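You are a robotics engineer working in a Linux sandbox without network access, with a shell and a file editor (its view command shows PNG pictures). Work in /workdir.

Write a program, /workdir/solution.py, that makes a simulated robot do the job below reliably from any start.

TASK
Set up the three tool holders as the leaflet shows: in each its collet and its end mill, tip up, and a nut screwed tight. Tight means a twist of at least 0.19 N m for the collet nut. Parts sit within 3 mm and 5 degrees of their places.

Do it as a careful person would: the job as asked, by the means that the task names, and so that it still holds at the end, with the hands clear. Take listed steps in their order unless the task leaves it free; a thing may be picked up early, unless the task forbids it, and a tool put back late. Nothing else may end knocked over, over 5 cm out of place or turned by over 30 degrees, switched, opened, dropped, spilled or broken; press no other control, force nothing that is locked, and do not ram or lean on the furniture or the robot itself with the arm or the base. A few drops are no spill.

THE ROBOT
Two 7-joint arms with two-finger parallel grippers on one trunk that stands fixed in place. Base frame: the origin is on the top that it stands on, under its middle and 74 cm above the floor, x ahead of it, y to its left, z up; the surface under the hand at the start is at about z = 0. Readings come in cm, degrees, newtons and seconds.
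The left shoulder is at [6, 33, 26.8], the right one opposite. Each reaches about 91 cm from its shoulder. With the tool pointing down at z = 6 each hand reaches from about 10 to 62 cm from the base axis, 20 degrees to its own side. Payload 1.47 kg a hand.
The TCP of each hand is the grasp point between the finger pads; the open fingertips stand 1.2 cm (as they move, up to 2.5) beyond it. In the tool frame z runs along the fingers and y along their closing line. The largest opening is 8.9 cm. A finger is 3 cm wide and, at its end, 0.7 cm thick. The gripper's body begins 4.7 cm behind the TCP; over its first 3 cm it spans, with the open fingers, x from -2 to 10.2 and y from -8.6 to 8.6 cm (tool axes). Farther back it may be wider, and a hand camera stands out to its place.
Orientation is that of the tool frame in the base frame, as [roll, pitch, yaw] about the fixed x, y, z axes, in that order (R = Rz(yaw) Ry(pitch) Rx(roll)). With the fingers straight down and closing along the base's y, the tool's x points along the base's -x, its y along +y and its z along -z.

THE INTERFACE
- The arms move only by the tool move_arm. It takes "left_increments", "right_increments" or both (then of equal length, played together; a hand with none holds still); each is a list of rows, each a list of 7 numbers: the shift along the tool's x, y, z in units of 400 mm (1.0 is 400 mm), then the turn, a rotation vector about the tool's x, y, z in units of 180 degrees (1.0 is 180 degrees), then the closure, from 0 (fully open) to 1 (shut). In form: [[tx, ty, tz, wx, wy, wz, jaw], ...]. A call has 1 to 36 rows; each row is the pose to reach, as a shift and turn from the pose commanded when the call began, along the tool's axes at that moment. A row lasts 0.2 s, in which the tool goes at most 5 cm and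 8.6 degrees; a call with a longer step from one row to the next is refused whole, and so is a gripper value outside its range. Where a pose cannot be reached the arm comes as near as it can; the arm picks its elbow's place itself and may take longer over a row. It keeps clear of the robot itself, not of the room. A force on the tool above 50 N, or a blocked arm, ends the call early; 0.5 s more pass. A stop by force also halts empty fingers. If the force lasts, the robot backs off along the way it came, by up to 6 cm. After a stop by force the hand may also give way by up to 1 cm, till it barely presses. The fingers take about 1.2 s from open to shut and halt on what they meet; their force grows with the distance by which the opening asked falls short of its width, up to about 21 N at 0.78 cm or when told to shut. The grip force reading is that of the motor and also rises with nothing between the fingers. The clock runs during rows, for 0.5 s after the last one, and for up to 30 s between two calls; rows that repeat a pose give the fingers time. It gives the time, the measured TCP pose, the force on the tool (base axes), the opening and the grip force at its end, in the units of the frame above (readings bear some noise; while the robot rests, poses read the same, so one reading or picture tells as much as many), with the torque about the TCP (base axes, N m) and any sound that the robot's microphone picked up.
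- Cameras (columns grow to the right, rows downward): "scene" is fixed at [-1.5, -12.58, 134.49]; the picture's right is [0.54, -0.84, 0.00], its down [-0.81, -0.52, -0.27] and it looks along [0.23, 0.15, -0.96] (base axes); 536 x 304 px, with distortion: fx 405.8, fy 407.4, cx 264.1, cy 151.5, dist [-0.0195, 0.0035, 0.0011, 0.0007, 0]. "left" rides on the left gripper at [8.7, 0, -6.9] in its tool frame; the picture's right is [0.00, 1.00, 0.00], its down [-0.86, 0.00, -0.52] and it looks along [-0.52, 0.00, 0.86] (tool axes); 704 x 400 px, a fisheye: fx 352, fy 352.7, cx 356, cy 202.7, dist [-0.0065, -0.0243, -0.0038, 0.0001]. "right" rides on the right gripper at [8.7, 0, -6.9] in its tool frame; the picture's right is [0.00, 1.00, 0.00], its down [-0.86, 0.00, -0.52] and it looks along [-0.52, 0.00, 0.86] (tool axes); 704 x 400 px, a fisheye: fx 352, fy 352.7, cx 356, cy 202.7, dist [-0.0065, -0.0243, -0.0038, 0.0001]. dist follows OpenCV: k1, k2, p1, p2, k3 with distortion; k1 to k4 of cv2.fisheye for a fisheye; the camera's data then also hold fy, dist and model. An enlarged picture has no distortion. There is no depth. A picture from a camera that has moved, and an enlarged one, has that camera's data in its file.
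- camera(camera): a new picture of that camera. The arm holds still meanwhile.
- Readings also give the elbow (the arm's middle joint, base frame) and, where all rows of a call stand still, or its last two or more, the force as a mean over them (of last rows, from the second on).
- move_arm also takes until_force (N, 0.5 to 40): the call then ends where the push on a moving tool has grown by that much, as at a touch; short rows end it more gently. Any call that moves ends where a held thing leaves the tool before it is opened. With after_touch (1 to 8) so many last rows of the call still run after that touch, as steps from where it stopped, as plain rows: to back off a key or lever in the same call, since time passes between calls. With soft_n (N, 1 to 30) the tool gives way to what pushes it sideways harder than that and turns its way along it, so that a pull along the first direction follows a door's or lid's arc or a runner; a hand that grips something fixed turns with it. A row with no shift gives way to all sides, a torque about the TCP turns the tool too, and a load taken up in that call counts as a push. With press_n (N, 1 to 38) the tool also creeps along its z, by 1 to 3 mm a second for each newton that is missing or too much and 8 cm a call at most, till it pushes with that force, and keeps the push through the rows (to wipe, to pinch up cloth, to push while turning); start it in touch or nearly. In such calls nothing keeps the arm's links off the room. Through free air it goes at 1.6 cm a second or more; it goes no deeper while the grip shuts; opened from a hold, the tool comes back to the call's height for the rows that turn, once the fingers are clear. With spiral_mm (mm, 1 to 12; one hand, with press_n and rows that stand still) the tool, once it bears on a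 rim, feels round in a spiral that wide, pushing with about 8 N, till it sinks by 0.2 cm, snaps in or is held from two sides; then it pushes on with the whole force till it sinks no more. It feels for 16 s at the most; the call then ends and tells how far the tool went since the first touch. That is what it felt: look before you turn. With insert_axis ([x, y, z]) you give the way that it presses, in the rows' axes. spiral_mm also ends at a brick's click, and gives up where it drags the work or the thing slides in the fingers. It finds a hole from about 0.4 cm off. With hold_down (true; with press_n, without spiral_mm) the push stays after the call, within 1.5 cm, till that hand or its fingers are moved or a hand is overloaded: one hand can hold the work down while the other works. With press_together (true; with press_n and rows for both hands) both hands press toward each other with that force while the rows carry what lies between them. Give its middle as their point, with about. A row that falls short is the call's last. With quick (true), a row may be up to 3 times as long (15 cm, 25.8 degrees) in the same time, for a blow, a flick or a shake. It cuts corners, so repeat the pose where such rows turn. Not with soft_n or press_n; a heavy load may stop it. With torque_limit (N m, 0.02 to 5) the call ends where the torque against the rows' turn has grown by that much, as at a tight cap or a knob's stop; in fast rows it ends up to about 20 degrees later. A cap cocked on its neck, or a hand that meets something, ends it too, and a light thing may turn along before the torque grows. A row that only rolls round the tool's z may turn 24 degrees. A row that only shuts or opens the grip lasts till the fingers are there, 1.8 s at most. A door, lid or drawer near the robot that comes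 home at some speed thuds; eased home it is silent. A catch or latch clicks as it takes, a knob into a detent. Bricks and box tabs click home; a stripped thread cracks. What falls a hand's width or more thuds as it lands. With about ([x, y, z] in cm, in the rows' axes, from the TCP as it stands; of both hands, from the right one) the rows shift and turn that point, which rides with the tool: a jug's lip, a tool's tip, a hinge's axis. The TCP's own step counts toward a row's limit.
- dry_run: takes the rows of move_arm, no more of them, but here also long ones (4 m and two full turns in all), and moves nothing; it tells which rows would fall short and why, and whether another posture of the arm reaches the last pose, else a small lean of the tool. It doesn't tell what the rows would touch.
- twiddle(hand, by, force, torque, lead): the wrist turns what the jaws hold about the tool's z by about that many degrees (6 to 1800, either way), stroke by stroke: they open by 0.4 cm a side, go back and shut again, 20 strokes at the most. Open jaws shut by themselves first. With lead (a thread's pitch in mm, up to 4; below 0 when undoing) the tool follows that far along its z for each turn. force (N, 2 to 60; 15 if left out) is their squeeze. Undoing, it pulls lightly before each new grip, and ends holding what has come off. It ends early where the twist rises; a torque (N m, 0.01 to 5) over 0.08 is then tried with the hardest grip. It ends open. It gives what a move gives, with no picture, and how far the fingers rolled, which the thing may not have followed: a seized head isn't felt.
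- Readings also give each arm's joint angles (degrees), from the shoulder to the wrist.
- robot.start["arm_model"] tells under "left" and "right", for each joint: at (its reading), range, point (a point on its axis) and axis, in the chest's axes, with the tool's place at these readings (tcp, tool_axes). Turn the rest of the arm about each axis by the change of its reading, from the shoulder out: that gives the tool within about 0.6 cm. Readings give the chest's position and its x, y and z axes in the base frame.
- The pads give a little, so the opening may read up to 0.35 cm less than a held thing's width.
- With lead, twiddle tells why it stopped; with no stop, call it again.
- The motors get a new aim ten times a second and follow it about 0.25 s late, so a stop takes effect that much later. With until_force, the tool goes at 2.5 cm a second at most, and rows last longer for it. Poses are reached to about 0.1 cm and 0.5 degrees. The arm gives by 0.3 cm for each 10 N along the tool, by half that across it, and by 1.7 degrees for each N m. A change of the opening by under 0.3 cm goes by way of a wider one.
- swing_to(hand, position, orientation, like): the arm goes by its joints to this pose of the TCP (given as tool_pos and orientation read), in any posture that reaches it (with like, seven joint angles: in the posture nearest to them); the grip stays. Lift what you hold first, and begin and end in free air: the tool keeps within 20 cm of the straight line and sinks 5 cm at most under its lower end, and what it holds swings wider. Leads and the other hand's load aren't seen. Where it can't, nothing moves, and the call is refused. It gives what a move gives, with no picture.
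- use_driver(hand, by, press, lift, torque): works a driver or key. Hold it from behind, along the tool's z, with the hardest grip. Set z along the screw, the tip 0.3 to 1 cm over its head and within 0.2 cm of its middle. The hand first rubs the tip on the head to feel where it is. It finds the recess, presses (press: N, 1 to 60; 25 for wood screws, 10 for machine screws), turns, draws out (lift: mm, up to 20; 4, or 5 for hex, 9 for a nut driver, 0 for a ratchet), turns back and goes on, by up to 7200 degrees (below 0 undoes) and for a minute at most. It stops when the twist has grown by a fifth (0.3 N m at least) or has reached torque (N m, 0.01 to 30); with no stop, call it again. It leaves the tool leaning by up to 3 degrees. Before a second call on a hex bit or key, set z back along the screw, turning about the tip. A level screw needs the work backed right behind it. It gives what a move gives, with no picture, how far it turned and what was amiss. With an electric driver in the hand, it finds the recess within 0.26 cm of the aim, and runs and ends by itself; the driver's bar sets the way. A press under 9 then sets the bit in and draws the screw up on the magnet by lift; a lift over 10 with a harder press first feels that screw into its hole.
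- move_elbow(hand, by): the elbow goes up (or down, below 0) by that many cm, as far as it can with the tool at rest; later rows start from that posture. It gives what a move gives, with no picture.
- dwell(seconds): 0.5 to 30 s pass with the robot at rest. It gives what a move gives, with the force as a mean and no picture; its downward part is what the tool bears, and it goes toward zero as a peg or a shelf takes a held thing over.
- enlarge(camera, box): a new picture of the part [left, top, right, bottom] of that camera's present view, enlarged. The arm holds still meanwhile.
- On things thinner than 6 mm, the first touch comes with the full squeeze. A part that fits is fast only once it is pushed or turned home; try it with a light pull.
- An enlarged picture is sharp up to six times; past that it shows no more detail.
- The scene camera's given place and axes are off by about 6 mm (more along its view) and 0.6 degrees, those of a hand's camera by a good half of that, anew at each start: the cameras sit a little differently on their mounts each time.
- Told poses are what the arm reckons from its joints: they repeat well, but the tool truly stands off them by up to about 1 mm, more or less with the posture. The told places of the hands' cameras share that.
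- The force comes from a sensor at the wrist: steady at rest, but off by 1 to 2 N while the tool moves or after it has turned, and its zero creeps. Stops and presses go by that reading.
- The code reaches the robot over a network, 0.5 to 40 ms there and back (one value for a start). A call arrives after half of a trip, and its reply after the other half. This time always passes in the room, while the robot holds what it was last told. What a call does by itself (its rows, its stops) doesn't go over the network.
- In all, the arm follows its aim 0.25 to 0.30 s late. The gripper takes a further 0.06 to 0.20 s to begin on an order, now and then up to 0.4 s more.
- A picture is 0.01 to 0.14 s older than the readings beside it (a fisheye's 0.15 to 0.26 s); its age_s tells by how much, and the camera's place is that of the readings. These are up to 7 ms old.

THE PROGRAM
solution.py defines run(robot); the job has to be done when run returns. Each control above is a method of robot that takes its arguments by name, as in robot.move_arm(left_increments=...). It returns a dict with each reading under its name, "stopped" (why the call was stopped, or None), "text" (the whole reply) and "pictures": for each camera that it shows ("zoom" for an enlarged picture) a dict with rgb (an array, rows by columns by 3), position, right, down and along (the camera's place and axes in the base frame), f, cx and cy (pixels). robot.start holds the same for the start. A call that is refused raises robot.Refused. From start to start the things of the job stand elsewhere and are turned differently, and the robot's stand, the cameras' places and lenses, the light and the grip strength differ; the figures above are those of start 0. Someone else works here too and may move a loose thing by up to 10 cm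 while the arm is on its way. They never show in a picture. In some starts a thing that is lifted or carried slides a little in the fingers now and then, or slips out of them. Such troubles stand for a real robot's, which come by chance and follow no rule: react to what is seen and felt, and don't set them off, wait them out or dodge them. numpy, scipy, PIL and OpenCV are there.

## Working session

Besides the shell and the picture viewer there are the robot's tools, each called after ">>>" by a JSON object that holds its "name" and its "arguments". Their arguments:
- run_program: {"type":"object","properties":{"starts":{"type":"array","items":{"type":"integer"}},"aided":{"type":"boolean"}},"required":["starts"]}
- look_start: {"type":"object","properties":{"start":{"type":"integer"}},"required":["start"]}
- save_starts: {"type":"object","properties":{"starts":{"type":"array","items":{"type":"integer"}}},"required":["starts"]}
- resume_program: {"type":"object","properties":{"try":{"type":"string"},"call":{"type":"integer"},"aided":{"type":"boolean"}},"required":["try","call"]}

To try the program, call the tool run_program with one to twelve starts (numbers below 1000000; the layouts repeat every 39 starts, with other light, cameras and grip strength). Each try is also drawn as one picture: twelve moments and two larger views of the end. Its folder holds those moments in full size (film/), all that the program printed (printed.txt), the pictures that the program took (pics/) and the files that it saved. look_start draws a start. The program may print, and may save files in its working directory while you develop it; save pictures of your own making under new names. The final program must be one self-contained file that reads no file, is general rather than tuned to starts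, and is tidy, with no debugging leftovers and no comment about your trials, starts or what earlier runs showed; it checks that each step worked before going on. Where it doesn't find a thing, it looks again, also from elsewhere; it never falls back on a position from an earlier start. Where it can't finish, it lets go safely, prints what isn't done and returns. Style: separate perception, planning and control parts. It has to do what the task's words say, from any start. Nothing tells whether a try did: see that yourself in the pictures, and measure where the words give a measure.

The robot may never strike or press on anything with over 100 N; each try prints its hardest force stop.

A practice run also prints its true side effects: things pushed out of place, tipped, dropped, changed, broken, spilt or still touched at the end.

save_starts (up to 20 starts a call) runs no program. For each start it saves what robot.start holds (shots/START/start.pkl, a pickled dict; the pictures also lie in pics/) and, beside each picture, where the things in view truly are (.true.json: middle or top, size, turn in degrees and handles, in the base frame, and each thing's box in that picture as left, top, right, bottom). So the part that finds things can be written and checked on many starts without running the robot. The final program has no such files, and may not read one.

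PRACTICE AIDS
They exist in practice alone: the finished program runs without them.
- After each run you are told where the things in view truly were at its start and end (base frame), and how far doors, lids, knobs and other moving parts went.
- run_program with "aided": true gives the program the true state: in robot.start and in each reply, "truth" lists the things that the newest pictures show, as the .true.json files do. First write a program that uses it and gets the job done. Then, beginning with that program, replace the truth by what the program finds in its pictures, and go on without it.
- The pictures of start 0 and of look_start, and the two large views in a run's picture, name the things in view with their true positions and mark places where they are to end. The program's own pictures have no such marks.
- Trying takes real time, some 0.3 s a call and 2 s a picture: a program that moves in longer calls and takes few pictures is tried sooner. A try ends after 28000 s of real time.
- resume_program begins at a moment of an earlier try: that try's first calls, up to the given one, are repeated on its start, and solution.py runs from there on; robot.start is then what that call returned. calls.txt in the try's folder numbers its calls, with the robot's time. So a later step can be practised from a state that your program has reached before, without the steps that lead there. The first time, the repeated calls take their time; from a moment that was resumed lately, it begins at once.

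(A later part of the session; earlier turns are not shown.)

```bash
cd /workdir; wc -l src/*.py; cat build.sh; cat src/a_geo.py src/b_dims.py
```

```text
   127 src/a_geo.py
   203 src/b_dims.py
   177 src/c_fit.py
   299 src/d_parts.py
   220 src/e_scene.py
   233 src/f_arm.py
   302 src/g_plan.py
   137 src/h_hand.py
   270 src/i_crew.py
   322 src/j_job.py
  2290 total
cd /workdir; cat src/*.py tmp/dbg.py "$@" > solution.py; (cd /tmp && python -c "import sys; sys.path.insert(0,'/workdir'); import solution"); date
import itertools
import math
from contextlib import suppress
from dataclasses import dataclass, field, replace
from functools import cached_property

import cv2
import numpy as np
from scipy.optimize import least_squares
from scipy.spatial.transform import Rotation

# ======================================================================================
# Geometry (centimetres; base frame unless a name says otherwise)
# ======================================================================================

UP = np.array([0.0, 0.0, 1.0])


def unit(v):
    v = np.asarray(v, float)
    return v / np.maximum(np.linalg.norm(v, axis=-1, keepdims=True), 1e-12)


def turn(rotation_vector):
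    return Rotation.from_rotvec(rotation_vector).as_matrix()


def rotation(axes):
    """The true rotation nearest to axes (columns) that were read with some rounding."""
    return Rotation.from_matrix(axes).as_matrix()


def pointing_down(yaw, pitch=0.0):
    """A tool's rotation. At yaw 0 its camera is on the robot's side; a pitch below 0 raises the camera."""
    return turn(UP * math.radians(yaw)) @ turn([0, -math.radians(pitch), 0]) @ np.diag([-1.0, 1.0, -1.0])


def heading(degrees):
    """The level unit vector with this bearing."""
    return np.array([math.cos(math.radians(degrees)), math.sin(math.radians(degrees)), 0.0])


def bearing(v):
    return math.degrees(math.atan2(v[1], v[0]))


def angle_between(a, b):
    return math.degrees(math.acos(np.clip(unit(a) @ unit(b), -1.0, 1.0)))


def is_among(point, others):
    return any(np.linalg.norm(point - other) < 2.0 for other in others)


def circle(radius, z, count):
    angles = np.arange(count) * 2 * math.pi / count
    return np.stack([radius * np.cos(angles), radius * np.sin(angles), np.full(count, float(z))], 1)


def level_shifts(reach, step):
    """Level shifts on a grid, out to this distance."""
    ticks = np.arange(-round(reach / step), round(reach / step) + 1) * step
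    return np.array([(x, y, 0.0) for x in ticks for y in ticks if math.hypot(x, y) <= reach + step / 2])


@dataclass(frozen=True)
class Pose:
    """A rigid frame. A round part has its origin in the middle of its foot, z along its axis."""
    p: np.ndarray
    R: np.ndarray = field(default_factory=lambda: np.eye(3))

    @staticmethod
    def along(origin, axis):
        """The frame with this z whose y is level."""
        aside = unit(np.cross(UP, axis)) if math.hypot(axis[0], axis[1]) > 1e-6 else np.array([0.0, 1.0, 0.0])
        return Pose(np.asarray(origin, float), np.stack([np.cross(aside, unit(axis)), aside, unit(axis)], 1))

    @staticmethod
    def level(origin, yaw):
        return Pose(np.asarray(origin, float), turn(UP * math.radians(yaw)))

    @property
    def yaw(self):
        return bearing(self.R[:, 0])

    @property
    def axis(self):
        return self.R[:, 2]

    @property
    def tilt(self):
        return angle_between(self.axis, UP)

    def __mul__(self, other):
        return Pose(self.p + self.R @ other.p, self.R @ other.R)

    def inverse(self):
        return Pose(-self.R.T @ self.p, self.R.T)

    def apply(self, points):
        return np.asarray(points, float) @ self.R.T + self.p

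    def at(self, height):
        """The point that far along the frame's z."""
        return self.p + height * self.axis

    def shifted(self, by):
        return Pose(self.p + by, self.R)

    def nudged(self, change):
        """Shifted by change[:3] and turned by change[3:], both in the frame's own axes."""
        return self * Pose(np.asarray(change[:3], float), turn(change[3:6]))

    def change_to(self, other):
        """The change for which nudged gives the other pose."""
        step = self.inverse() * other
        return np.r_[step.p, Rotation.from_matrix(step.R).as_rotvec()]


def carried(pose, old, new):
    """Where the pose ends up if it rides along with a round part that goes from old to new without spinning."""
    swing = Rotation.align_vectors([new.axis], [old.axis])[0].as_matrix()
    return Pose(new.p + swing @ (pose.p - old.p), swing @ pose.R)


def stacked(poses):
    return np.array([pose.p for pose in poses]), np.array([pose.R for pose in poses])


class Box:
    """A box between two corners of its own frame."""

    def __init__(self, low, high):
        self.low, self.high = np.array(low, float), np.array(high, float)

    def hides(self, points, eye):
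        """Which points (in the box's frame) it hides from the eye."""
        with np.errstate(divide="ignore", invalid="ignore"):
            a, b = (self.low - eye) / (points - eye), (self.high - eye) / (points - eye)
        enter, leave = np.minimum(a, b).max(-1), np.maximum(a, b).min(-1)
        return (enter < leave) & (enter < 1.0) & (leave > 0.0)


class Shape:
    """A body of revolution: its section as (radius, height) corners, and the edges that show."""

    def __init__(self, section, rings, sides):
        self.section, self.rings, self.sides = np.array(section, float), rings, sides
        self.radius, self.height = self.section.max(0)
        cells = np.zeros((int(self.height * 50) + 9, int(self.radius * 50) + 9), np.uint8)
        cv2.fillPoly(cells, [np.round(self.section * 50 + 4).astype(np.int32)], 1)
        cells[:, :4] = cells[:, 4:5]
        self._solid = cv2.erode(cells, np.ones((3, 3), np.uint8)) > 0

    def span(self, axis):
        """How far the body reaches down and up from its origin when its axis points that way."""
        aside, along = self.section[:, 0] * math.hypot(axis[0], axis[1]), self.section[:, 1] * axis[2]
        return (along - aside).min(), (along + aside).max()

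    def hides(self, points, eye):
        """Which points (in the shape's frame) the body hides from the eye."""
        rays = unit(eye - points)
        reach = math.hypot(2 * self.radius, self.height)
        start = np.maximum((([0, 0, self.height / 2] - points) * rays).sum(1) - reach / 2, 0.0)
        steps = start[:, None] + np.linspace(0.04, 1.0, 40) ** 2 * reach + 0.02
        probe = points[:, None] + rays[:, None] * steps[..., None]
        row = np.clip(np.round(probe[..., 2] * 50 + 4), 0, self._solid.shape[0] - 1)
        column = np.clip(np.round(np.hypot(probe[..., 0], probe[..., 1]) * 50 + 4), 0, self._solid.shape[1] - 1)
        return self._solid[row.astype(int), column.astype(int)].any(1)

    def edges(self, eye, spacing):
        """Points and tangents (in the shape's frame) of the edges seen from the eye."""
        points, tangents = [], []
        for r, z in self.rings:
            points.append(circle(r, z, max(16, int(2 * math.pi * r / spacing))))
            tangents.append(np.cross(UP, points[-1]) / r)
        distance, facing = math.hypot(eye[0], eye[1]), math.atan2(eye[1], eye[0])
        for (r0, z0), (r1, z1) in self.sides:
            cosine = (r0 + (r1 - r0) / (z1 - z0) * (eye[2] - z0)) / max(distance, 1e-6)
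            if abs(cosine) < 0.97:
                count = max(2, int(abs(z1 - z0) / spacing))
                for phi in (facing + math.acos(cosine), facing - math.acos(cosine)):
                    a, b = (np.array([r * math.cos(phi), r * math.sin(phi), z]) for r, z in ((r0, z0), (r1, z1)))
                    points.append(a + (b - a) * ((np.arange(count) + 0.5) / count)[:, None])
                    tangents.append(np.tile(unit(b - a), (count, 1)))
        points, tangents = np.concatenate(points), np.concatenate(tangents)
        seen = ~self.hides(points, eye)
        return points[seen], tangents[seen]


def beyond_corner(a, b):
    """Signed distance from a square corner, for points that lie a and b outside its two faces."""
    return np.sqrt(np.maximum(a, 0) ** 2 + np.maximum(b, 0) ** 2) + np.minimum(np.maximum(a, b), 0)


@dataclass(frozen=True)
class Solid:
    """An upright obstacle: a box with rounded corners, from the bench up to its top."""
    centre: np.ndarray
    top: float
    half: tuple = (0.0, 0.0)
    radius: float = 0.0
    yaw: float = 0.0

    def outside(self, points):
        """Level distance from the footprint; below 0 inside it."""
        x, y, (cosine, sine, _) = points[..., 0] - self.centre[0], points[..., 1] - self.centre[1], heading(self.yaw)
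        return beyond_corner(np.abs(x * cosine + y * sine) - self.half[0],
                             np.abs(y * cosine - x * sine) - self.half[1]) - self.radius

    def distance(self, points):
        return beyond_corner(self.outside(points), points[..., 2] - self.top)


@dataclass(frozen=True)
class Backdrop:
    """Whatever stands along the back of the bench: it begins at x = front(y) and leans back as it rises."""
    y: tuple = (-80.0, 80.0)
    front: tuple = (44.0, 44.0)
    lean: float = 0.45
    top: float = 27.0

    def distance(self, points):
        ahead = np.interp(points[..., 1], self.y, self.front) + self.lean * points[..., 2] - points[..., 0]
        return np.maximum(ahead / math.hypot(1, self.lean), points[..., 2] - self.top)


# ======================================================================================
# What is known beforehand: the make of the hand and of the things of the job
# ======================================================================================

CAMERA_MOUNT = Pose(np.array([8.666, 0.0, -6.885]), rotation([[0, -0.856, -0.517], [1, 0, 0], [0, -0.517, 0.856]]))
FULL_OPENING = 8.88


def fingertip(width):
    """How far the fingertips stand beyond the TCP; they ride on a 5.5 cm parallel linkage."""
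    return math.sqrt(5.5 ** 2 - (width / 2 - 0.893) ** 2) - 3.0


def finger_boxes(width):
    """Pads, their backs and the knuckles, in the tool frame."""
    tip, boxes = fingertip(width) + 0.06, []
    for half, inner, outer, back, front in ((1.66, -0.06, 0.76, 4.1, 0.0), (0.96, 0.7, 1.4, 4.3, 0.7),
                                            (1.56, 0.45, 2.15, 5.7, 4.0)):
        for side in (-1, 1):
            y = sorted([side * (width / 2 + inner), side * (width / 2 + outer)])
            boxes.append(Box([-half, y[0], tip - back], [half, y[1], tip - front]))
    return boxes


@dataclass(frozen=True, eq=False)
class Kind:
    """A sort of part. Heights are along its axis from its foot; seat and mouth are above the block's top."""
    sort: str
    size: str
    shape: Shape
    barrel: tuple   # the straight stretch that the fingers can hold
    seat: float     # where its foot ends up
    mouth: float    # where its foot enters the holder's stack

    @property
    def name(self):
        return f"{self.size} {self.sort}".strip()


def collet_shape(bore):
    return Shape(
        [(bore, 0), (1.2, 0), (1.5, 0.7), (1.5, 3.5), (1.2, 4.1), (bore + 0.1, 4.1), (bore, 4.0)],
        rings=[(1.2, 4.1), (bore + 0.1, 4.1), (bore, 4.0), (1.5, 3.5), (1.51, 3.4), (1.51, 3.05), (1.5, 0.7),
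               (1.2, 0), (bore, 0)],
        sides=[((1.5, 0.75), (1.5, 3.0)), ((1.5, 3.5), (1.2, 4.1)), ((1.2, 0), (1.5, 0.7))])


def mill_shape(radius, length):
    return Shape([(0, 0), (radius - 0.15, 0), (radius, 0.2), (radius, length), (0, length)],
                 rings=[(radius, 0.2), (radius, FLUTES_BEGIN)], sides=[((radius, 0.3), (radius, FLUTES_BEGIN))])


def socket_shape(radius):
    """The socket for an end mill on its board."""
    outer, inner = radius + 0.48, radius + 0.11
    return Shape([(inner, 0), (outer, 0), (outer, 2.62), (inner, 2.62)],
                 rings=[(outer, 0.05), (outer, 2.62), (inner, 2.64)], sides=[((outer, 0.1), (outer, 2.5))])


def joined(a, b):
    return Shape([*a.section, a.section[0], *b.section, b.section[0]], a.rings + b.rings, a.sides + b.sides)


SIZES = ("small", "medium", "large")
MILL_SIZES = dict(small=(0.4, 7.5), medium=(0.6, 8.3), large=(0.8, 9.2))
FLUTES_BEGIN, COLLET_BAND = 4.7, 3.22
COLLETS = {size: Kind("collet", size, collet_shape(radius + 0.015), (0.7, 3.5), 2.9, 5.9)
           for size, (radius, _) in MILL_SIZES.items()}
MILLS = {size: Kind("end mill", size, mill_shape(radius, length), (0.2, length - 0.4), 2.9, 7.0)
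         for size, (radius, length) in MILL_SIZES.items()}
SOCKETS = {size: socket_shape(radius) for size, (radius, _) in MILL_SIZES.items()}
FULL_SOCKETS = {size: joined(SOCKETS[size], MILLS[size].shape) for size in SIZES}
NUT = Kind("nut", "", Shape(
    [(2.0, 0), (2.4, 0), (2.49, 0.08), (2.49, 1.65), (2.14, 2.26), (1.226, 2.26), (1.55, 1.7), (2.0, 1.7)],
    rings=[(1.226, 2.26), (2.14, 2.26), (2.48, 0.06), (2.4, 0), (2.0, 0)],
    sides=[((2.49, 0.1), (2.49, 1.6)), ((2.48, 1.66), (2.14, 2.26))]), (0.05, 1.65), 4.75, 5.9)
NUT_ON_THREAD, THREAD_PITCH_MM = 5.37, 1.5
HOLDER = Shape(
    [(0, 0), (3.0, 0), (3.15, 0.3), (3.15, 1.7), (3.05, 1.8), (2.1, 1.8), (2.1, 3.75), (1.96, 3.8), (1.96, 5.79),
     (1.853, 5.9), (1.625, 5.9), (1.52, 5.79), (1.52, 2.7), (0, 2.7)],
    rings=[(3.708, 0.02), (3.24, 0.02), (3.15, 1.7), (3.05, 1.8), (1.853, 5.9), (1.625, 5.9), (1.52, 5.78)],
    sides=[((1.96, 4.0), (1.96, 5.7))])


def steps(size):
    """What goes into the holder of this size, in the leaflet's order."""
    return [COLLETS[size], MILLS[size], NUT]


BLOCK_TOP, BLOCK_HALF = 7.4, (13.0, 9.0)
BLOCK = Box([-13.0, -9.0, -BLOCK_TOP], [13.0, 9.0, -0.1])
HOLDER_SITES = np.array([[8.4, -4.3, 0], [-8.4, -4.3, 0], [0, 4.95, 0]])
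CLAMP_SCREWS_OUT = 1.1   # they stand out of the block's -y side
BOARD_TOP, BOARD_HALF = 0.8, (11.0, 8.0)
BOARD_LABEL = np.array([[-10.9, -5.2, 0], [-9.5, -5.2, 0], [-9.5, 5.2, 0], [-10.9, 5.2, 0]])
SOCKET_SITES = dict(small=(-6.6, 3.0, 0), medium=(0.4, 0.0, 0), large=(7.4, -3.0, 0))
PEGS = [((x, -4.2, 0), radius, 1.8) for x, radius in ((-6.6, 0.4), (0.4, 0.6), (7.4, 0.8))] \
    + [((x, 4.2, 0), 1.95, 1.5) for x in (-6.6, 0.4, 7.4)]   # place, radius, top

# Tints are log(red / green) and log(blue / green).
WOOD, TEAL, BLUE, OTHER, UNSEEN = range(5)
SURFACE_TINTS = np.array([[0.28, -0.39], [-0.36, -0.01], [-0.21, 0.21]])
SIZE_TINTS = dict(small=(0.22, -0.6), medium=(0.17, 0.26), large=(0.02, -0.02))
```

```bash
cd /workdir; cat src/i_crew.py src/j_job.py
```

```text
# ======================================================================================
# Control: getting about, and looking for things
# ======================================================================================

class Crew:
    """Takes the two hands about the bench. One works while the other waits at its own side."""

    def __init__(self, robot):
        self.hands = [Hand(robot, side) for side in ("left", "right")]
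        self.bench = Bench([hand.arm.shoulder * [1, 1, 0] for hand in self.hands])
        empty = Room([], Backdrop(), [])
        self.waiting = {hand: Pathfinder(hand.arm, empty, hand.bulk()).posture([stations(hand.arm)[0][-1]])
                        for hand in self.hands}

    def other(self, hand):
        return self.hands[1 - self.hands.index(hand)]

    def nearest_first(self, point):
        return sorted(self.hands, key=lambda hand: np.linalg.norm(point - hand.arm.shoulder))

    def other_arm(self, hand):
        """The bulk of the other arm where it waits."""
        other = self.other(hand)
        return other.arm.bulk(self.waiting[other])

    def room(self, hand, *but):
        return Room(self.bench.solids(*but), self.bench.backdrop, self.other_arm(hand))

    def _swing(self, hand, goal):
        other = self.other(hand)
        room = Room(self.bench.solids(), self.bench.backdrop, other.arm.bulk(other.q))
        for _ in range(3):
            route = Pathfinder(hand.arm, room, hand.bulk()).route(hand.q, goal)
            why = next(filter(None, (hand.swing(q) for q in route)), None) if route else "no clear way is found"
            hand.check_hold()
            if why is None:
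                return
            hand.slide(hand.pose.shifted(np.clip(32 - hand.pose.p[2], 0, 5) * UP), until_force=GENTLE)
        raise Trouble(f"the {hand.side} hand does not get there: {why}")

    def send_aside(self, hand):
        if np.abs(hand.q - self.waiting[hand]).max() > 0.2:
            self._swing(hand, self.waiting[hand])

    def travel(self, hand, q):
        self.send_aside(self.other(hand))
        self._swing(hand, q)

    def go(self, hand, poses):
        """Takes the hand to the first of the poses that suits it. Returns whether it got there."""
        q = Pathfinder(hand.arm, self.room(hand), hand.bulk()).posture(poses)
        if q is None:
            return False
        try:
            self.travel(hand, q)
        except Trouble:
            return False
        return True


class Scout:
    """Keeps the knowledge of the bench up to date with the hands' cameras."""

    def __init__(self, crew):
        self.crew, self.bench = crew, crew.bench
        self.refuted = []       # places where a part was believed to be and was not
        self.last_seen = None   # where the search for a lost part begins

    def survey(self):
        """Looks over the whole bench and finds the block, the holders and the boards anew."""
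        bench, wides = self.bench, []
        for rank in range(3):
            for hand in self.crew.hands[::-1]:
                wides += [hand.look() for pose in stations(hand.arm)[rank] if self.crew.go(hand, [pose])]
            block = find_block(wides) if wides else None
            if block:
                bench.block, (bench.collet_board, bench.mill_board) = block, find_boards(wides)
                bench.place_sockets()
                bench.bare[:] = False
                for wide in wides:
                    bench.note_bare(wide)
                bench.find_backdrop()
                if self.find_holders():
                    return
        raise Trouble("the setting block with its holders is not found")

    def find_holders(self):
        """Measures the holders and tells their sizes by their rings. Returns whether all three were found."""
        bench = self.bench
        for hand in self.crew.hands:
            side = np.sign(hand.arm.shoulder[1])
            if not self.crew.go(hand, [gaze(bench.block.p[0], bench.block.p[1] - 5 * side, 90 * side)]):
                continue
            holders, misfits = [], []
            for site in bench.block.apply(HOLDER_SITES):
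                view = hand.zoom(site + 3 * UP, 6.5)
                pose, score = locate([view], HOLDER, Pose(site), 1.6, 0.1, [])
                if score > FAIR_MATCH * 0.7:
                    holders.append(Pose(pose.p + (view.camera.p - pose.p) * (BLOCK_TOP - pose.p[2]) / (view.camera.p[2] - pose.p[2])))
                    misfits.append(holder_size(view, pose, []))
            if len(holders) == 3:
                sizes = min(itertools.permutations(SIZES), key=lambda sizes: sum(m[s] for m, s in zip(misfits, sizes)))
                bench.holders = dict(zip(sizes, holders))
                bench.block = block_from_holders(holders, bench.block)
                return True
        return False

    def calibrate(self, hand):
        """Finds how a hand's camera sits on its mount, by looking at an empty holder with the hand turned three ways."""
        side = np.sign(hand.arm.shoulder[1])
        for size in sorted(SIZES, key=lambda size: np.linalg.norm(self.bench.holders[size].p - [30, 10 * side, 0])):
            holder, views, seen = self.bench.holders[size], [], []
            for yaw in side * np.array([150, 45, -60]):
                if self.crew.go(hand, [Pose(holder.at(15.0), pointing_down(yaw + by)) for by in (0, -20, 20)]):
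                    view = hand.zoom(holder.at(3), 5.5)
                    pose, score = locate([view], HOLDER, holder, 1.4, 1.0, [])
                    if score > FAIR_MATCH:
                        views.append(view)
                        seen.append(pose)
            if len(views) == 3:
                hand.mount_error, self.bench.holders[size] = calibrate(views, seen)
                return
        raise Trouble(f"the {hand.side} camera cannot be calibrated")

    def review(self, hand, kinds):
        """Takes a wide picture and notes the parts of these kinds that plainly stand there. Returns the other spots."""
        bench, wide = self.bench, hand.look()
        bench.note_bare(wide)

        def is_near(point):
            return np.linalg.norm((point - wide.camera.p)[:2]) < 0.62 * (wide.camera.p - point)[2] + 3 \
                and wide.shows(point[None], [(BLOCK, bench.block)], 25)[0]

        for size, site in list(bench.sockets.items()):
            if MILLS[size] in kinds and not bench.loose(MILLS[size]) and is_near(site + 3 * UP):
                self.look_at_socket(hand, size, site)
        kinds, looked_at = [kind for kind in dict.fromkeys(kinds) if kind.sort != "end mill"], []
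        while True:
            strange = bench.strange(wide)
            spots = [spot for spot in bench.spots(wide, strange) if is_near(spot.point)]
            point = next((spot.point for spot in spots
                          if spot.sure > 0.3 and spot.margin > 1.3 and not is_among(spot.point, looked_at)), None)
            if point is None or not kinds or len(looked_at) > 6:
                return spots
            looked_at.append(point)
            self.identify([Glimpse(hand.zoom(point, 5.5), wide, strange)], point, kinds, STANDING, 0.9)

    def identify(self, glimpses, point, kinds, tiers, needed):
        bench = self.bench
        part, evidence = recognise(glimpses, point, bench.floor(point), kinds, tiers, bench.in_front())
        if evidence > needed + 0.2 * is_among(part.middle, self.refuted):
            bench.note(part)

    def scrutinise(self, point, kinds, needed):
        """Looks at a spot from two sides, for a part of one of the kinds that lies there in any way."""
        bench, glimpses, bearings = self.bench, [], []
        rim, in_front = point + circle(1.5, -1.0, 8), bench.in_front()

        def hidden(way):
            eye = gaze(*(point + way[0] * heading(way[1]))[:2], 0).apply(CAMERA_MOUNT.p)
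            return sum(body.hides(at.inverse().apply(rim), at.inverse().apply(eye)).mean() for body, at in in_front)

        ways = sorted(itertools.product((14, 7), range(0, 360, 45)), key=hidden)
        for hand, (aside, angle) in itertools.product(self.crew.nearest_first(point), ways):
            if all(heading(angle) @ heading(other) < 0.1 for other in bearings):
                x, y, _ = point + aside * heading(angle)
                if self.crew.go(hand, [gaze(x, y, angle + by) for by in (180, 135, 225, 90, 270)]):
                    wide = hand.look()
                    glimpses.append(Glimpse(hand.zoom(point, 6.5), wide, bench.strange(wide)))
                    bearings.append(angle)
            if len(glimpses) == 2:
                self.identify(glimpses, point, kinds, ANY_WAY, needed)
                return

    def look_at_socket(self, hand, size, site):
        bench, view = self.bench, hand.zoom(site + 3 * UP, 5.5)
        part = locate_loose(view, Part(MILLS[size], Pose(site), 0.0, True), 2.0, BOARD_TOP, bench.in_front())
        if part.match > FAIR_MATCH and has_mill(view, size, part.pose, [(SOCKETS[size], part.pose)]):
            bench.note(part)
        else:
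            bench.out_of_socket.add(MILLS[size])

    def viewpoints(self, rank):
        """Hands, each with poses of which one will do: first over the place of the last trouble, then the stations."""
        near = np.zeros(3) if self.last_seen is None else self.last_seen
        hands = self.crew.nearest_first(near)
        if rank == 0 and self.last_seen is not None:
            yield hands[0], [gaze(max(near[0], 12) + by, near[1], yaw) for by in (0, 6) for yaw in range(0, 360, 45)]
        for hand in hands:
            for pose in sorted(stations(hand.arm)[rank], key=lambda pose: np.linalg.norm(pose.p - near)):
                yield hand, [pose]

    def search(self, kinds, missing, ranks):
        """Goes from station to station, ever less choosy, till missing() names no more kinds.

        Parts of any of the kinds are noted on the way. Returns whether none is missing.
        """
        def may_be(kind, spot, rank):
            if kind.sort == "end mill":
                return rank > 0 or kind in self.bench.out_of_socket
            return spot.sure > 0.3

        for rank in ranks:
            (margin, needed), tried = ((3.0, 0.64), (1.3, 0.58), (-1.5, 0.52))[rank], []
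            for hand, poses in self.viewpoints(rank):
                if not missing():
                    return True
                for spot in self.review(hand, kinds) if self.crew.go(hand, poses) else ():
                    sought = [kind for kind in missing() if may_be(kind, spot, rank)]
                    if sought and spot.margin > margin and not is_among(spot.point, tried):
                        tried.append(spot.point)
                        self.scrutinise(spot.point, sought, needed)
        return not missing()

    def confirm(self, hand, part, reach):
        """Measures a part afresh from where the hand is, and notes it."""
        bench, size = self.bench, part.kind.size
        bench.forget(part)
        view = hand.zoom(part.middle, max(part.shape.radius, part.shape.height / 2) + reach + 1.0)
        floor, in_front = bench.floor(part.middle), bench.in_front()
        seen = right_way_up(view, locate_loose(view, part, reach, floor, in_front), floor, in_front)
        needed = FAIR_MATCH * (0.75 if 45 < part.pose.tilt < 135 else 1.0)   # a lying part mirrors the bench
        if seen.match < needed or (seen.in_socket and not has_mill(view, size, seen.pose, [(SOCKETS[size], seen.pose)])):
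            self.refuted.append(part.middle)
            raise Trouble("it is not seen where it was")
        if seen.kind.sort == "collet":
            seen = replace(seen, kind=which_collet([view], seen.pose, in_front))
        bench.note(seen)
        if seen.kind is not part.kind:
            raise Trouble(f"what lies there is the {seen.kind.name}")
        if angle_between(seen.pose.axis, part.pose.axis) > 30:
            raise Trouble("it lies another way round")
        return seen

    def sight_fitted(self, hand, kind, size):
        """The part of this kind as it sits in or on the holder under the hand; None if it is not there."""
        view, stack = self.sight_holder(hand, size, 0.4), self.bench.stack(size)
        return locate_fitted(view, kind, stack[:1 + steps(size).index(kind)], self.bench.in_front(size))

    def examine(self, hand, kind, size):
        """Notes a part as fitted if it sits properly in the holder, or as loose if it is only perched on it."""
        part = self.sight_fitted(hand, kind, size)
        if part and is_seated(part, self.bench.holders[size]):
            self.bench.fitted[size].append(kind)
        elif part:
            self.bench.note(part)

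    def inspect(self, kind):
        """Goes to see whether a part of this kind has come to rest in a holder that is waiting for one."""
        for size, holder in list(self.bench.holders.items()):
            if steps(size)[len(self.bench.fitted[size]):][:1] == [kind]:
                poses = [Pose(holder.at(17.0), pointing_down(yaw)) for yaw in range(0, 360, 30)]
                for hand in self.crew.nearest_first(holder.p):
                    with suppress(Trouble):
                        if self.crew.go(hand, poses):
                            self.examine(hand, kind, size)
                            break

    def sight_holder(self, hand, size, reach):
        """Measures a holder afresh, past whatever the hand holds, and notes it. Returns the picture."""
        bench = self.bench
        view = hand.zoom(bench.holders[size].at(4), 5.0 + reach)
        in_front = bench.in_front(size) + bench.stack(size)[1:] + ([(hand.kind.shape, view.tool * hand.held)] if hand.kind else [])
        pose, score = locate([view], HOLDER, Pose(np.r_[bench.holders[size].p[:2], BLOCK_TOP]), reach, 0.1, in_front, 0.03)
        if score < FAIR_MATCH:
            raise Trouble(f"the {size} holder is not where it was")
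        bench.holders[size] = Pose(pose.p)
        return view


# ======================================================================================
# Control: the job
# ======================================================================================

class Job:
    """Follows the leaflet: all collets, then all end mills, then the nuts."""

    def __init__(self, robot):
        self.crew = Crew(robot)
        self.bench, self.scout = self.crew.bench, Scout(self.crew)
        self.tight = set()

    def run(self):
        self.scout.survey()
        for hand in self.crew.hands:
            self.scout.calibrate(hand)
        self.scout.search(self.wanted(), self.missing, [0])
        for step in range(3):
            turns = list(SIZES)
            for size in turns:
                try:
                    self.fit(steps(size)[step], size)
                    if steps(size)[step] is NUT:
                        self.tighten(size)
                except Stuck:
                    if turns.count(size) > 1 or turns[-1] == size:
                        raise
                    turns.append(size)

    def wanted(self):
        """The kinds of the parts that are not yet fitted, one entry for each part."""
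        return [kind for size in SIZES for kind in steps(size) if kind not in self.bench.fitted[size]]

    def missing(self):
        """The kinds of the wanted parts whose place is not known."""
        wanted = self.wanted()
        return [kind for kind in dict.fromkeys(wanted) if len(self.bench.loose(kind)) < wanted.count(kind)]

    def find(self, kind):
        """Looks for the parts of this kind whose place is not known: in the holders, then all over the bench."""
        def missing():
            return [other for other in self.missing() if other is kind]
        if missing():
            self.scout.inspect(kind)
        if not self.scout.search(self.wanted(), missing, [0, 1]):
            self.scout.survey()
            if not self.scout.search(self.wanted(), missing, [2, 0]) and not self.bench.loose(kind):
                raise Stuck(f"the {kind.name} is not found")

    def planner(self, hand, part, size):
        return MovePlanner(self.bench, hand.arm, self.crew.other_arm(hand), part, size, hand.shunned)

    def plan(self, kind, size):
        """The best move for a part of this kind or, if there is none, one that takes a part beside it away; or None."""
        def planners(parts):
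            return [self.planner(hand, part, size) for part in parts for hand in self.crew.nearest_first(part.middle)]

        parts = sorted(self.bench.loose(kind), key=lambda part: part.pose.tilt - min(
            np.linalg.norm(part.middle - base) for base in self.bench.bases))
        beside = [other for other in self.bench.parts if other.kind.sort != "end mill"
                  and any(0 < np.linalg.norm(other.middle - part.middle) < 7 for part in parts)]
        return best_move(planners(parts)) or best_detour(planners(beside))

    def start_afresh(self):
        for hand in self.crew.hands:
            hand.shunned = []

    def fit(self, kind, size):
        """Gets a part into the holder of this size, whatever detours that takes."""
        self.start_afresh()
        dead_ends = 0
        for _ in range(16):
            if kind not in self.bench.fitted[size]:
                self.find(kind)
            if kind in self.bench.fitted[size]:
                return
            move = self.plan(kind, size)
            if move:
                self.carry_out(move, size)
                continue
            dead_ends += 1
            if dead_ends > 2:
                raise Stuck(f"no way is found to take the {kind.name} to its holder")
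            self.start_afresh()
            for part in self.bench.loose(kind):
                self.bench.forget(part)
        raise Stuck(f"the {kind.name} does not go into its holder")

    def carry_out(self, move, size):
        """Makes a move. If it goes wrong, the hand ends empty and up, and what lies round it is looked at."""
        hand, part, visit = next(hand for hand in self.crew.hands if hand.arm is move.arm), move.part, move.pick
        try:
            part = self.pick(hand, move)
            visit = move.put
            if move.place is None:
                self.insert(hand, size, move)
            else:
                self.set_down(hand, move.put, move.place, move.grip.opening, False)
        except Trouble as trouble:
            print(f"{part.kind.name}: {trouble}")
            self.scout.last_seen = (part.middle + hand.pose.p) / 2
            hand.shunned += [] if isinstance(trouble, Slip) else [visit.work]
            self.put_back(hand, part, size, move.grip.opening)
            hand.let_go(max(hand.width, move.grip.opening))
            self.rise(hand)
            self.scout.review(hand, self.wanted())

    def put_back(self, hand, part, size, opening):
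        """Puts down what the hand still holds: where it was, or on a free place."""
        for _ in range(4):
            if not hand.holds():
                return
            self.rise(hand)
            way = self.planner(hand, part, size).way_out(Grip(hand.held, opening, 0.0))
            if way is None:
                break
            visit, place = way
            try:
                self.set_down(hand, visit, place, opening, part.in_socket and place is part.pose)
            except Trouble as trouble:
                print(f"{part.kind.name}: {trouble}")
                hand.shunned.append(visit.work)
        if hand.holds():
            hand.slide(hand.pose.shifted(-hand.pose.p[2] * UP), step=0.4, until_force=GENTLE / 2)

    def rise(self, hand):
        """Takes the hand straight up till it and its load are above everything."""
        lowest = hand.pose.apply(hand.bulk())[:, 2].min()
        by = max(self.bench.stack_top(size) for size in SIZES) + 1.5 - lowest
        if by > 0.5:
            hand.slide(hand.pose.shifted(by * UP), step=2.5, **{"until_force": 2 * GENTLE} if hand.holds() else {})

    def pick(self, hand, move):
        """Takes a part up. Returns it as it last lay."""
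        part, planned, grip = move.part, move.part.pose, move.grip
        self.crew.travel(hand, move.pick.q)
        hover = hand.pose
        hand.set_opening(grip.opening)
        if not hand.faces(part.middle):
            hand.slide(move.pick.work.shifted(LOOK_HEIGHT * UP), step=0.6, rest=3, until_force=GENTLE)
        part = self.scout.confirm(hand, part, 1.5)
        self.scout.review(hand, self.wanted())
        for height in (LOOK_HEIGHT, 0.0):
            work = carried(move.pick.work, planned, part.pose)
            if self.crew.room(hand, part).clearance(*stacked([work]), hand_points(grip.opening))[0] < 0.1:
                raise Trouble("it lies otherwise than planned for")
            if height:
                why = hand.slide(work.shifted(height * UP), step=2.0, rest=3)
                part = part if why else self.scout.confirm(hand, part, 0.5)
            else:
                along_pads = unit(UP - work.R[:, 1] * work.R[2, 1])
                why = hand.slide(work.shifted(4.5 * along_pads)) or hand.slide(work, step=0.6, until_force=GENTLE)
            if why:
                raise Trouble(f"the hand does not get down to it: {why}")
        hand.set_opening(0.0)
        self.bench.forget(part)
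        hand.kind, hand.held = part.kind, centred(part.kind, work.inverse() * part.pose)
        if not hand.holds():
            raise Trouble(f"the fingers stand at {hand.width:.1f} cm")
        why = hand.slide(work.shifted(3.0 * UP), step=0.6, until_force=2 * GENTLE) \
            or hand.slide(work.shifted((hover.p - work.p)[2] * UP), step=2.0)
        hand.check_hold()
        if why:
            raise Trouble(f"it does not come up: {why}")
        return part

    def sight_load(self, hand):
        """Measures how the part sits in the fingers."""
        kind = hand.kind
        if not is_endwise(hand.held):
            view = hand.zoom((hand.pose * hand.held).at(min(2.5, kind.shape.height / 2)), 4.2)
            held, score = locate_held(view, kind, hand.held)
            hand.held = held if score > FAIR_MATCH else hand.held
        hand.check_hold()

    def bring(self, hand, foot, **how):
        """Moves the held part straight to this pose. Returns why it stopped short, or None."""
        why = hand.slide(carried(hand.pose, hand.pose * hand.held, foot), **how)
        hand.check_hold()
        return why

    def set_down(self, hand, visit, place, opening, in_socket):
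        """Puts the held part down at a place on the bench."""
        kind = hand.kind
        self.crew.travel(hand, visit.q)
        self.sight_load(hand)
        why = self.bring(hand, place.shifted(3.5 * UP), step=0.8, rest=3, until_force=GENTLE)
        if not why:
            self.sight_load(hand)
            why = self.bring(hand, place.shifted(3.2 * UP)) \
                or self.bring(hand, place.shifted(-0.4 * UP), step=0.3, until_force=GENTLE / 2)
        pose = hand.pose * hand.held
        if pose.p[2] - place.p[2] > (2.0 if in_socket else 0.9):
            raise Trouble(f"it does not get down to the bench: {why}")
        self.bench.note(Part(kind, place if in_socket else pose, FAIR_MATCH, in_socket))
        hand.let_go(opening)
        self.rise(hand)

    def insert(self, hand, size, move):
        """Puts the held part into the holder of this size, lets go of it and checks that it sits."""
        kind, bench = hand.kind, self.bench
        self.crew.travel(hand, move.put.q)
        self.sight_load(hand)
        self.scout.sight_holder(hand, size, 1.2)
        above_all = bench.stack_top(size) - BLOCK_TOP + 1.0
        heights = [above_all, kind.mouth + 1.0] if kind is NUT else [above_all]
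        for attempt in range(4):
            for height in heights[-1:] if attempt else heights:
                self.line_up(hand, size, height)
            if self.push_in(hand, size, feel=attempt > 0):
                break
            if hand.slide(hand.pose.shifted(0.6 * UP), step=0.3, until_force=GENTLE):
                break   # it resists a light pull, so it has caught after all
        else:
            raise Trouble("it is blocked at the holder's mouth")
        hand.let_go(move.grip.opening)
        hand.slide(hand.pose.shifted(max(LOOK_HEIGHT, bench.stack_top(size) - hand.pose.p[2] + 3) * UP), step=1.5, rest=3)
        self.scout.examine(hand, kind, size)
        if kind not in bench.fitted[size]:
            raise Trouble("it is not seen to sit properly in the holder")
        self.rise(hand)

    def line_up(self, hand, size, height):
        """Brings the held part to this height over the holder, and centres it by sight."""
        why = self.bring(hand, self.bench.holders[size].shifted(height * UP), step=0.8, rest=3, until_force=GENTLE)
        if why:
            raise Trouble(f"it does not get to the holder: {why}")
        self.sight_load(hand)
        self.scout.sight_holder(hand, size, 0.3)
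        self.bring(hand, self.bench.holders[size].shifted(height * UP))

    def push_in(self, hand, size, feel):
        """Lowers the held part into the holder, if need be feeling for the way. Returns whether it got deep enough."""
        kind, holder = hand.kind, self.bench.holders[size]
        release = release_height(kind, hand.held)
        if release > kind.mouth - 0.45:
            raise Trouble("too little of it stands out of the fingers")

        def is_in():
            return (hand.pose * hand.held).p[2] - holder.p[2] < min(release + 0.45, kind.mouth - 0.15)

        beyond = 0.3 if release in (kind.seat, NUT_ON_THREAD) else 0.0
        self.bring(hand, holder.shifted((release - beyond) * UP), step=0.3, until_force=GENTLE)
        if feel and not is_in():
            hand.feel_in()
            hand.check_hold()
        return is_in()

    def tighten(self, size):
        """Screws the nut on a holder down till it takes the torque."""
        self.start_afresh()
        grip = replace(min(side_grips(NUT, [0.75], 0, 0), key=lambda grip: grip.cost), opening=7.4)
        for _ in range(5):
            place, ways = self.bench.holders[size].shifted(NUT_ON_THREAD * UP), []
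            for hand in self.crew.hands:
                rise = LOOK_HEIGHT + 1, LOOK_HEIGHT + 2
                visit = plan_visit(hand.arm, self.crew.room(hand, size), NUT, grip, place, rise, hand.shunned)
                ways += [(visit, hand)] if visit else []
            if not ways:
                break
            visit, hand = min(ways, key=lambda way: way[0].cost + np.linalg.norm(way[1].pose.p - place.p) / 60)
            try:
                self.screw_down(hand, size, visit, grip)
                self.tight.add(size)
                return
            except Trouble as trouble:
                print(f"nut: {trouble}")
                hand.shunned.append(visit.work)
            finally:
                self.rise(hand)
        raise Stuck(f"the nut on the {size} holder does not come tight")

    def screw_down(self, hand, size, visit, grip):
        """Turns the nut by whole turns, following it down, and checks that it ends low and at the torque."""
        self.crew.travel(hand, visit.q)
        hand.set_opening(grip.opening)
        height, at_torque = self.nut_height(hand, size), False
        for _ in range(6):
            place = self.bench.holders[size].shifted(max(height, NUT.seat + 0.1) * UP)
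            work = carried(hand.pose, hand.pose * grip.held, place)
            why = hand.slide(work.shifted(max(0.0, (hand.pose.p - work.p)[2]) * UP)) \
                or hand.slide(work, step=0.6, until_force=GENTLE)
            if why:
                raise Trouble(f"the hand does not get down to it: {why}")
            at_torque = hand.screw(360, TIGHT_TORQUE)
            if hand.stopped:
                break
            height -= THREAD_PITCH_MM / 10
        hand.set_opening(grip.opening)
        hand.slide(work.shifted((LOOK_HEIGHT + 1) * UP), step=1.5, rest=3)
        if not at_torque or self.nut_height(hand, size) > NUT.seat + 0.15:
            raise Trouble("it is not screwed home")

    def nut_height(self, hand, size):
        nut = self.scout.sight_fitted(hand, NUT, size)
        if nut is None:
            raise Trouble("it is not seen on the holder")
        return nut.pose.p[2] - self.bench.holders[size].p[2]

    def left_to_do(self):
        missing = [f"the {size} holder lacks its {kind.sort}"
                   for size in SIZES for kind in steps(size) if kind not in self.bench.fitted[size]]
        return missing + [f"the nut of the {size} holder is not tight" for size in SIZES if size not in self.tight]

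    def withdraw(self):
        for hand in self.crew.hands:
            try:
                self.crew.send_aside(hand)
            except Trouble as trouble:
                print(trouble)


def run(robot):
    job = Job(robot)
    try:
        job.run()
    except (Trouble, Stuck, robot.Refused) as trouble:
        print(f"Giving up: {trouble}")
    job.withdraw()
    print("Not done: " + "; ".join(job.left_to_do()) if job.left_to_do() else "All three holders are set up and tight.")
```

```bash
cd /workdir; cat src/h_hand.py
```

```text
# ======================================================================================
# Control: one hand
# ======================================================================================

class Trouble(Exception):
    """A step did not work out; the text says what was seen or felt."""


class Slip(Trouble):
    """The hand has lost what it held."""


class Stuck(Exception):
    """The job cannot be finished."""


GENTLE = 6.0         # newtons at which a guarded move ends
TIGHT_TORQUE = 0.3   # newton metres, safely above the 0.19 that count as tight


class Hand:
    """Moves one arm, works its fingers and takes pictures with its camera."""

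    def __init__(self, robot, side):
        self.robot, self.side = robot, side
        self.arm = Arm(robot.start, side)
        self.lens = Lens(robot.start["pictures"][side])
        self.mount_error = np.zeros(6)
        self.closure = 1 - robot.start[side + "_gripper_width"] / FULL_OPENING
        self.at_rest = True
        self.kind = self.held = None   # what it holds, and its pose in the tool frame
        self.shunned = []              # tool poses at which the present step went wrong
        self._read(robot.start)

    def _read(self, reply):
        def reading(name):
            return np.array(reply[f"{self.side}_{name}"], float)
        self.pose = Pose(reading("tool_pos"), Rotation.from_euler("xyz", reading("orientation"), True).as_matrix())
        self.q = np.radians(reading("joint angles"))
        self.width, self.force = float(reading("gripper_width")), reading("force")
        self.stopped = reply.get("stopped")
        if not self.stopped and "out of reach" in reply.get("text", ""):
            self.stopped = "the pose is out of reach"

    def _play(self, rows, **guards):
        rows = [[*map(float, row), min(1.0, max(0.0, self.closure))] for row in rows]
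        self._read(self.robot.move_arm(**{self.side + "_increments": rows}, **guards))

    def slide(self, target, step=3.5, rest=0, **guards):
        """Goes straight to the pose by step cm a row. Returns why it stopped short, or None."""
        while True:
            start, change = self.pose, self.pose.change_to(target)
            needed = max(1, math.ceil(np.linalg.norm(change[:3]) / step), math.ceil(np.linalg.norm(change[3:]) / 0.13))
            count = min(needed, 36 - rest)
            shares = [k / needed for k in range(1, count + 1)] + [count / needed] * rest
            self._play([share * np.r_[change[:3] / 40, change[3:] / math.pi] for share in shares], **guards)
            self.at_rest = rest >= 3 and not self.stopped
            if self.stopped:
                return self.stopped
            self.pose = start.nudged(change * shares[-1])
            if count == needed:
                return None

    def swing(self, q):
        """Goes by the joints to this posture. Returns why it did not get there, or None."""
        goal = self.arm.pose(q)
        try:
            self._read(self.robot.swing_to(hand=self.side, position=goal.p.tolist(), like=np.degrees(q).tolist(),
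                                           orientation=Rotation.from_matrix(goal.R).as_euler("xyz", True).tolist()))
        except self.robot.Refused as refusal:
            return str(refusal)
        self.at_rest = False
        return self.stopped

    def set_opening(self, width):
        self.closure, pose = 1 - width / FULL_OPENING, self.pose
        self._play([np.zeros(6)])
        self.pose = pose

    def bulk(self):
        return load_points(self.kind, self.held) if self.kind else hand_points(self.width)

    def holds(self):
        """Whether the fingers stand as they do on the part that they took."""
        return self.kind is not None and abs(self.width - held_width(self.kind, self.held) + 0.08) < 0.3

    def check_hold(self):
        if self.kind and not self.holds():
            raise Slip("it has slipped out of the fingers")

    def let_go(self, opening):
        self.set_opening(opening)
        self.kind = None

    def screw(self, degrees, torque):
        """Turns a nut on along its thread. Returns whether it came to the torque."""
        self._read(self.robot.twiddle(hand=self.side, by=degrees, lead=THREAD_PITCH_MM, torque=torque))
        self.closure, self.at_rest = 1 - self.width / FULL_OPENING, False
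        return "torque asked for" in (self.stopped or "")

    def feel_in(self):
        """Feels round in a spiral for the hole under what the hand holds, and pushes it in."""
        self._play([np.zeros(6)] * 3, press_n=8, spiral_mm=4, insert_axis=(-self.pose.R[2]).tolist())
        self.at_rest = False

    def settle(self):
        """Pictures lag behind the readings, so the arm rests before one is taken."""
        if not self.at_rest:
            self._read(self.robot.dwell(seconds=0.6))
            self.at_rest = True

    def _view(self, picture):
        view = View(picture, self.mount_error, self.width)
        self.pose = view.tool
        return view

    def look(self):
        self.settle()
        return self._view(self.robot.camera(camera=self.side)["pictures"][self.side])

    def _from_camera(self, point):
        return (self.pose * CAMERA_MOUNT).nudged(self.mount_error).inverse().apply(point)

    def faces(self, point):
        """Whether the point is well inside the camera's picture."""
        return self.lens.covers(self.lens.pixels(self._from_camera(point)), 50)

    def zoom(self, point, radius):
        """An enlarged picture of what lies within radius of the point."""
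        self.settle()
        local = self._from_camera(point)
        half = np.clip(self.lens.f[0] * math.asin(min(0.9, radius / np.linalg.norm(local))), 30, self.lens.size[1] / 2)
        middle = np.clip(self.lens.pixels(local), half, self.lens.size - half)
        box = [int(round(v)) for v in np.r_[middle - half, middle + half]]
        return self._view(self.robot.enlarge(camera=self.side, box=box)["pictures"]["zoom"])
```

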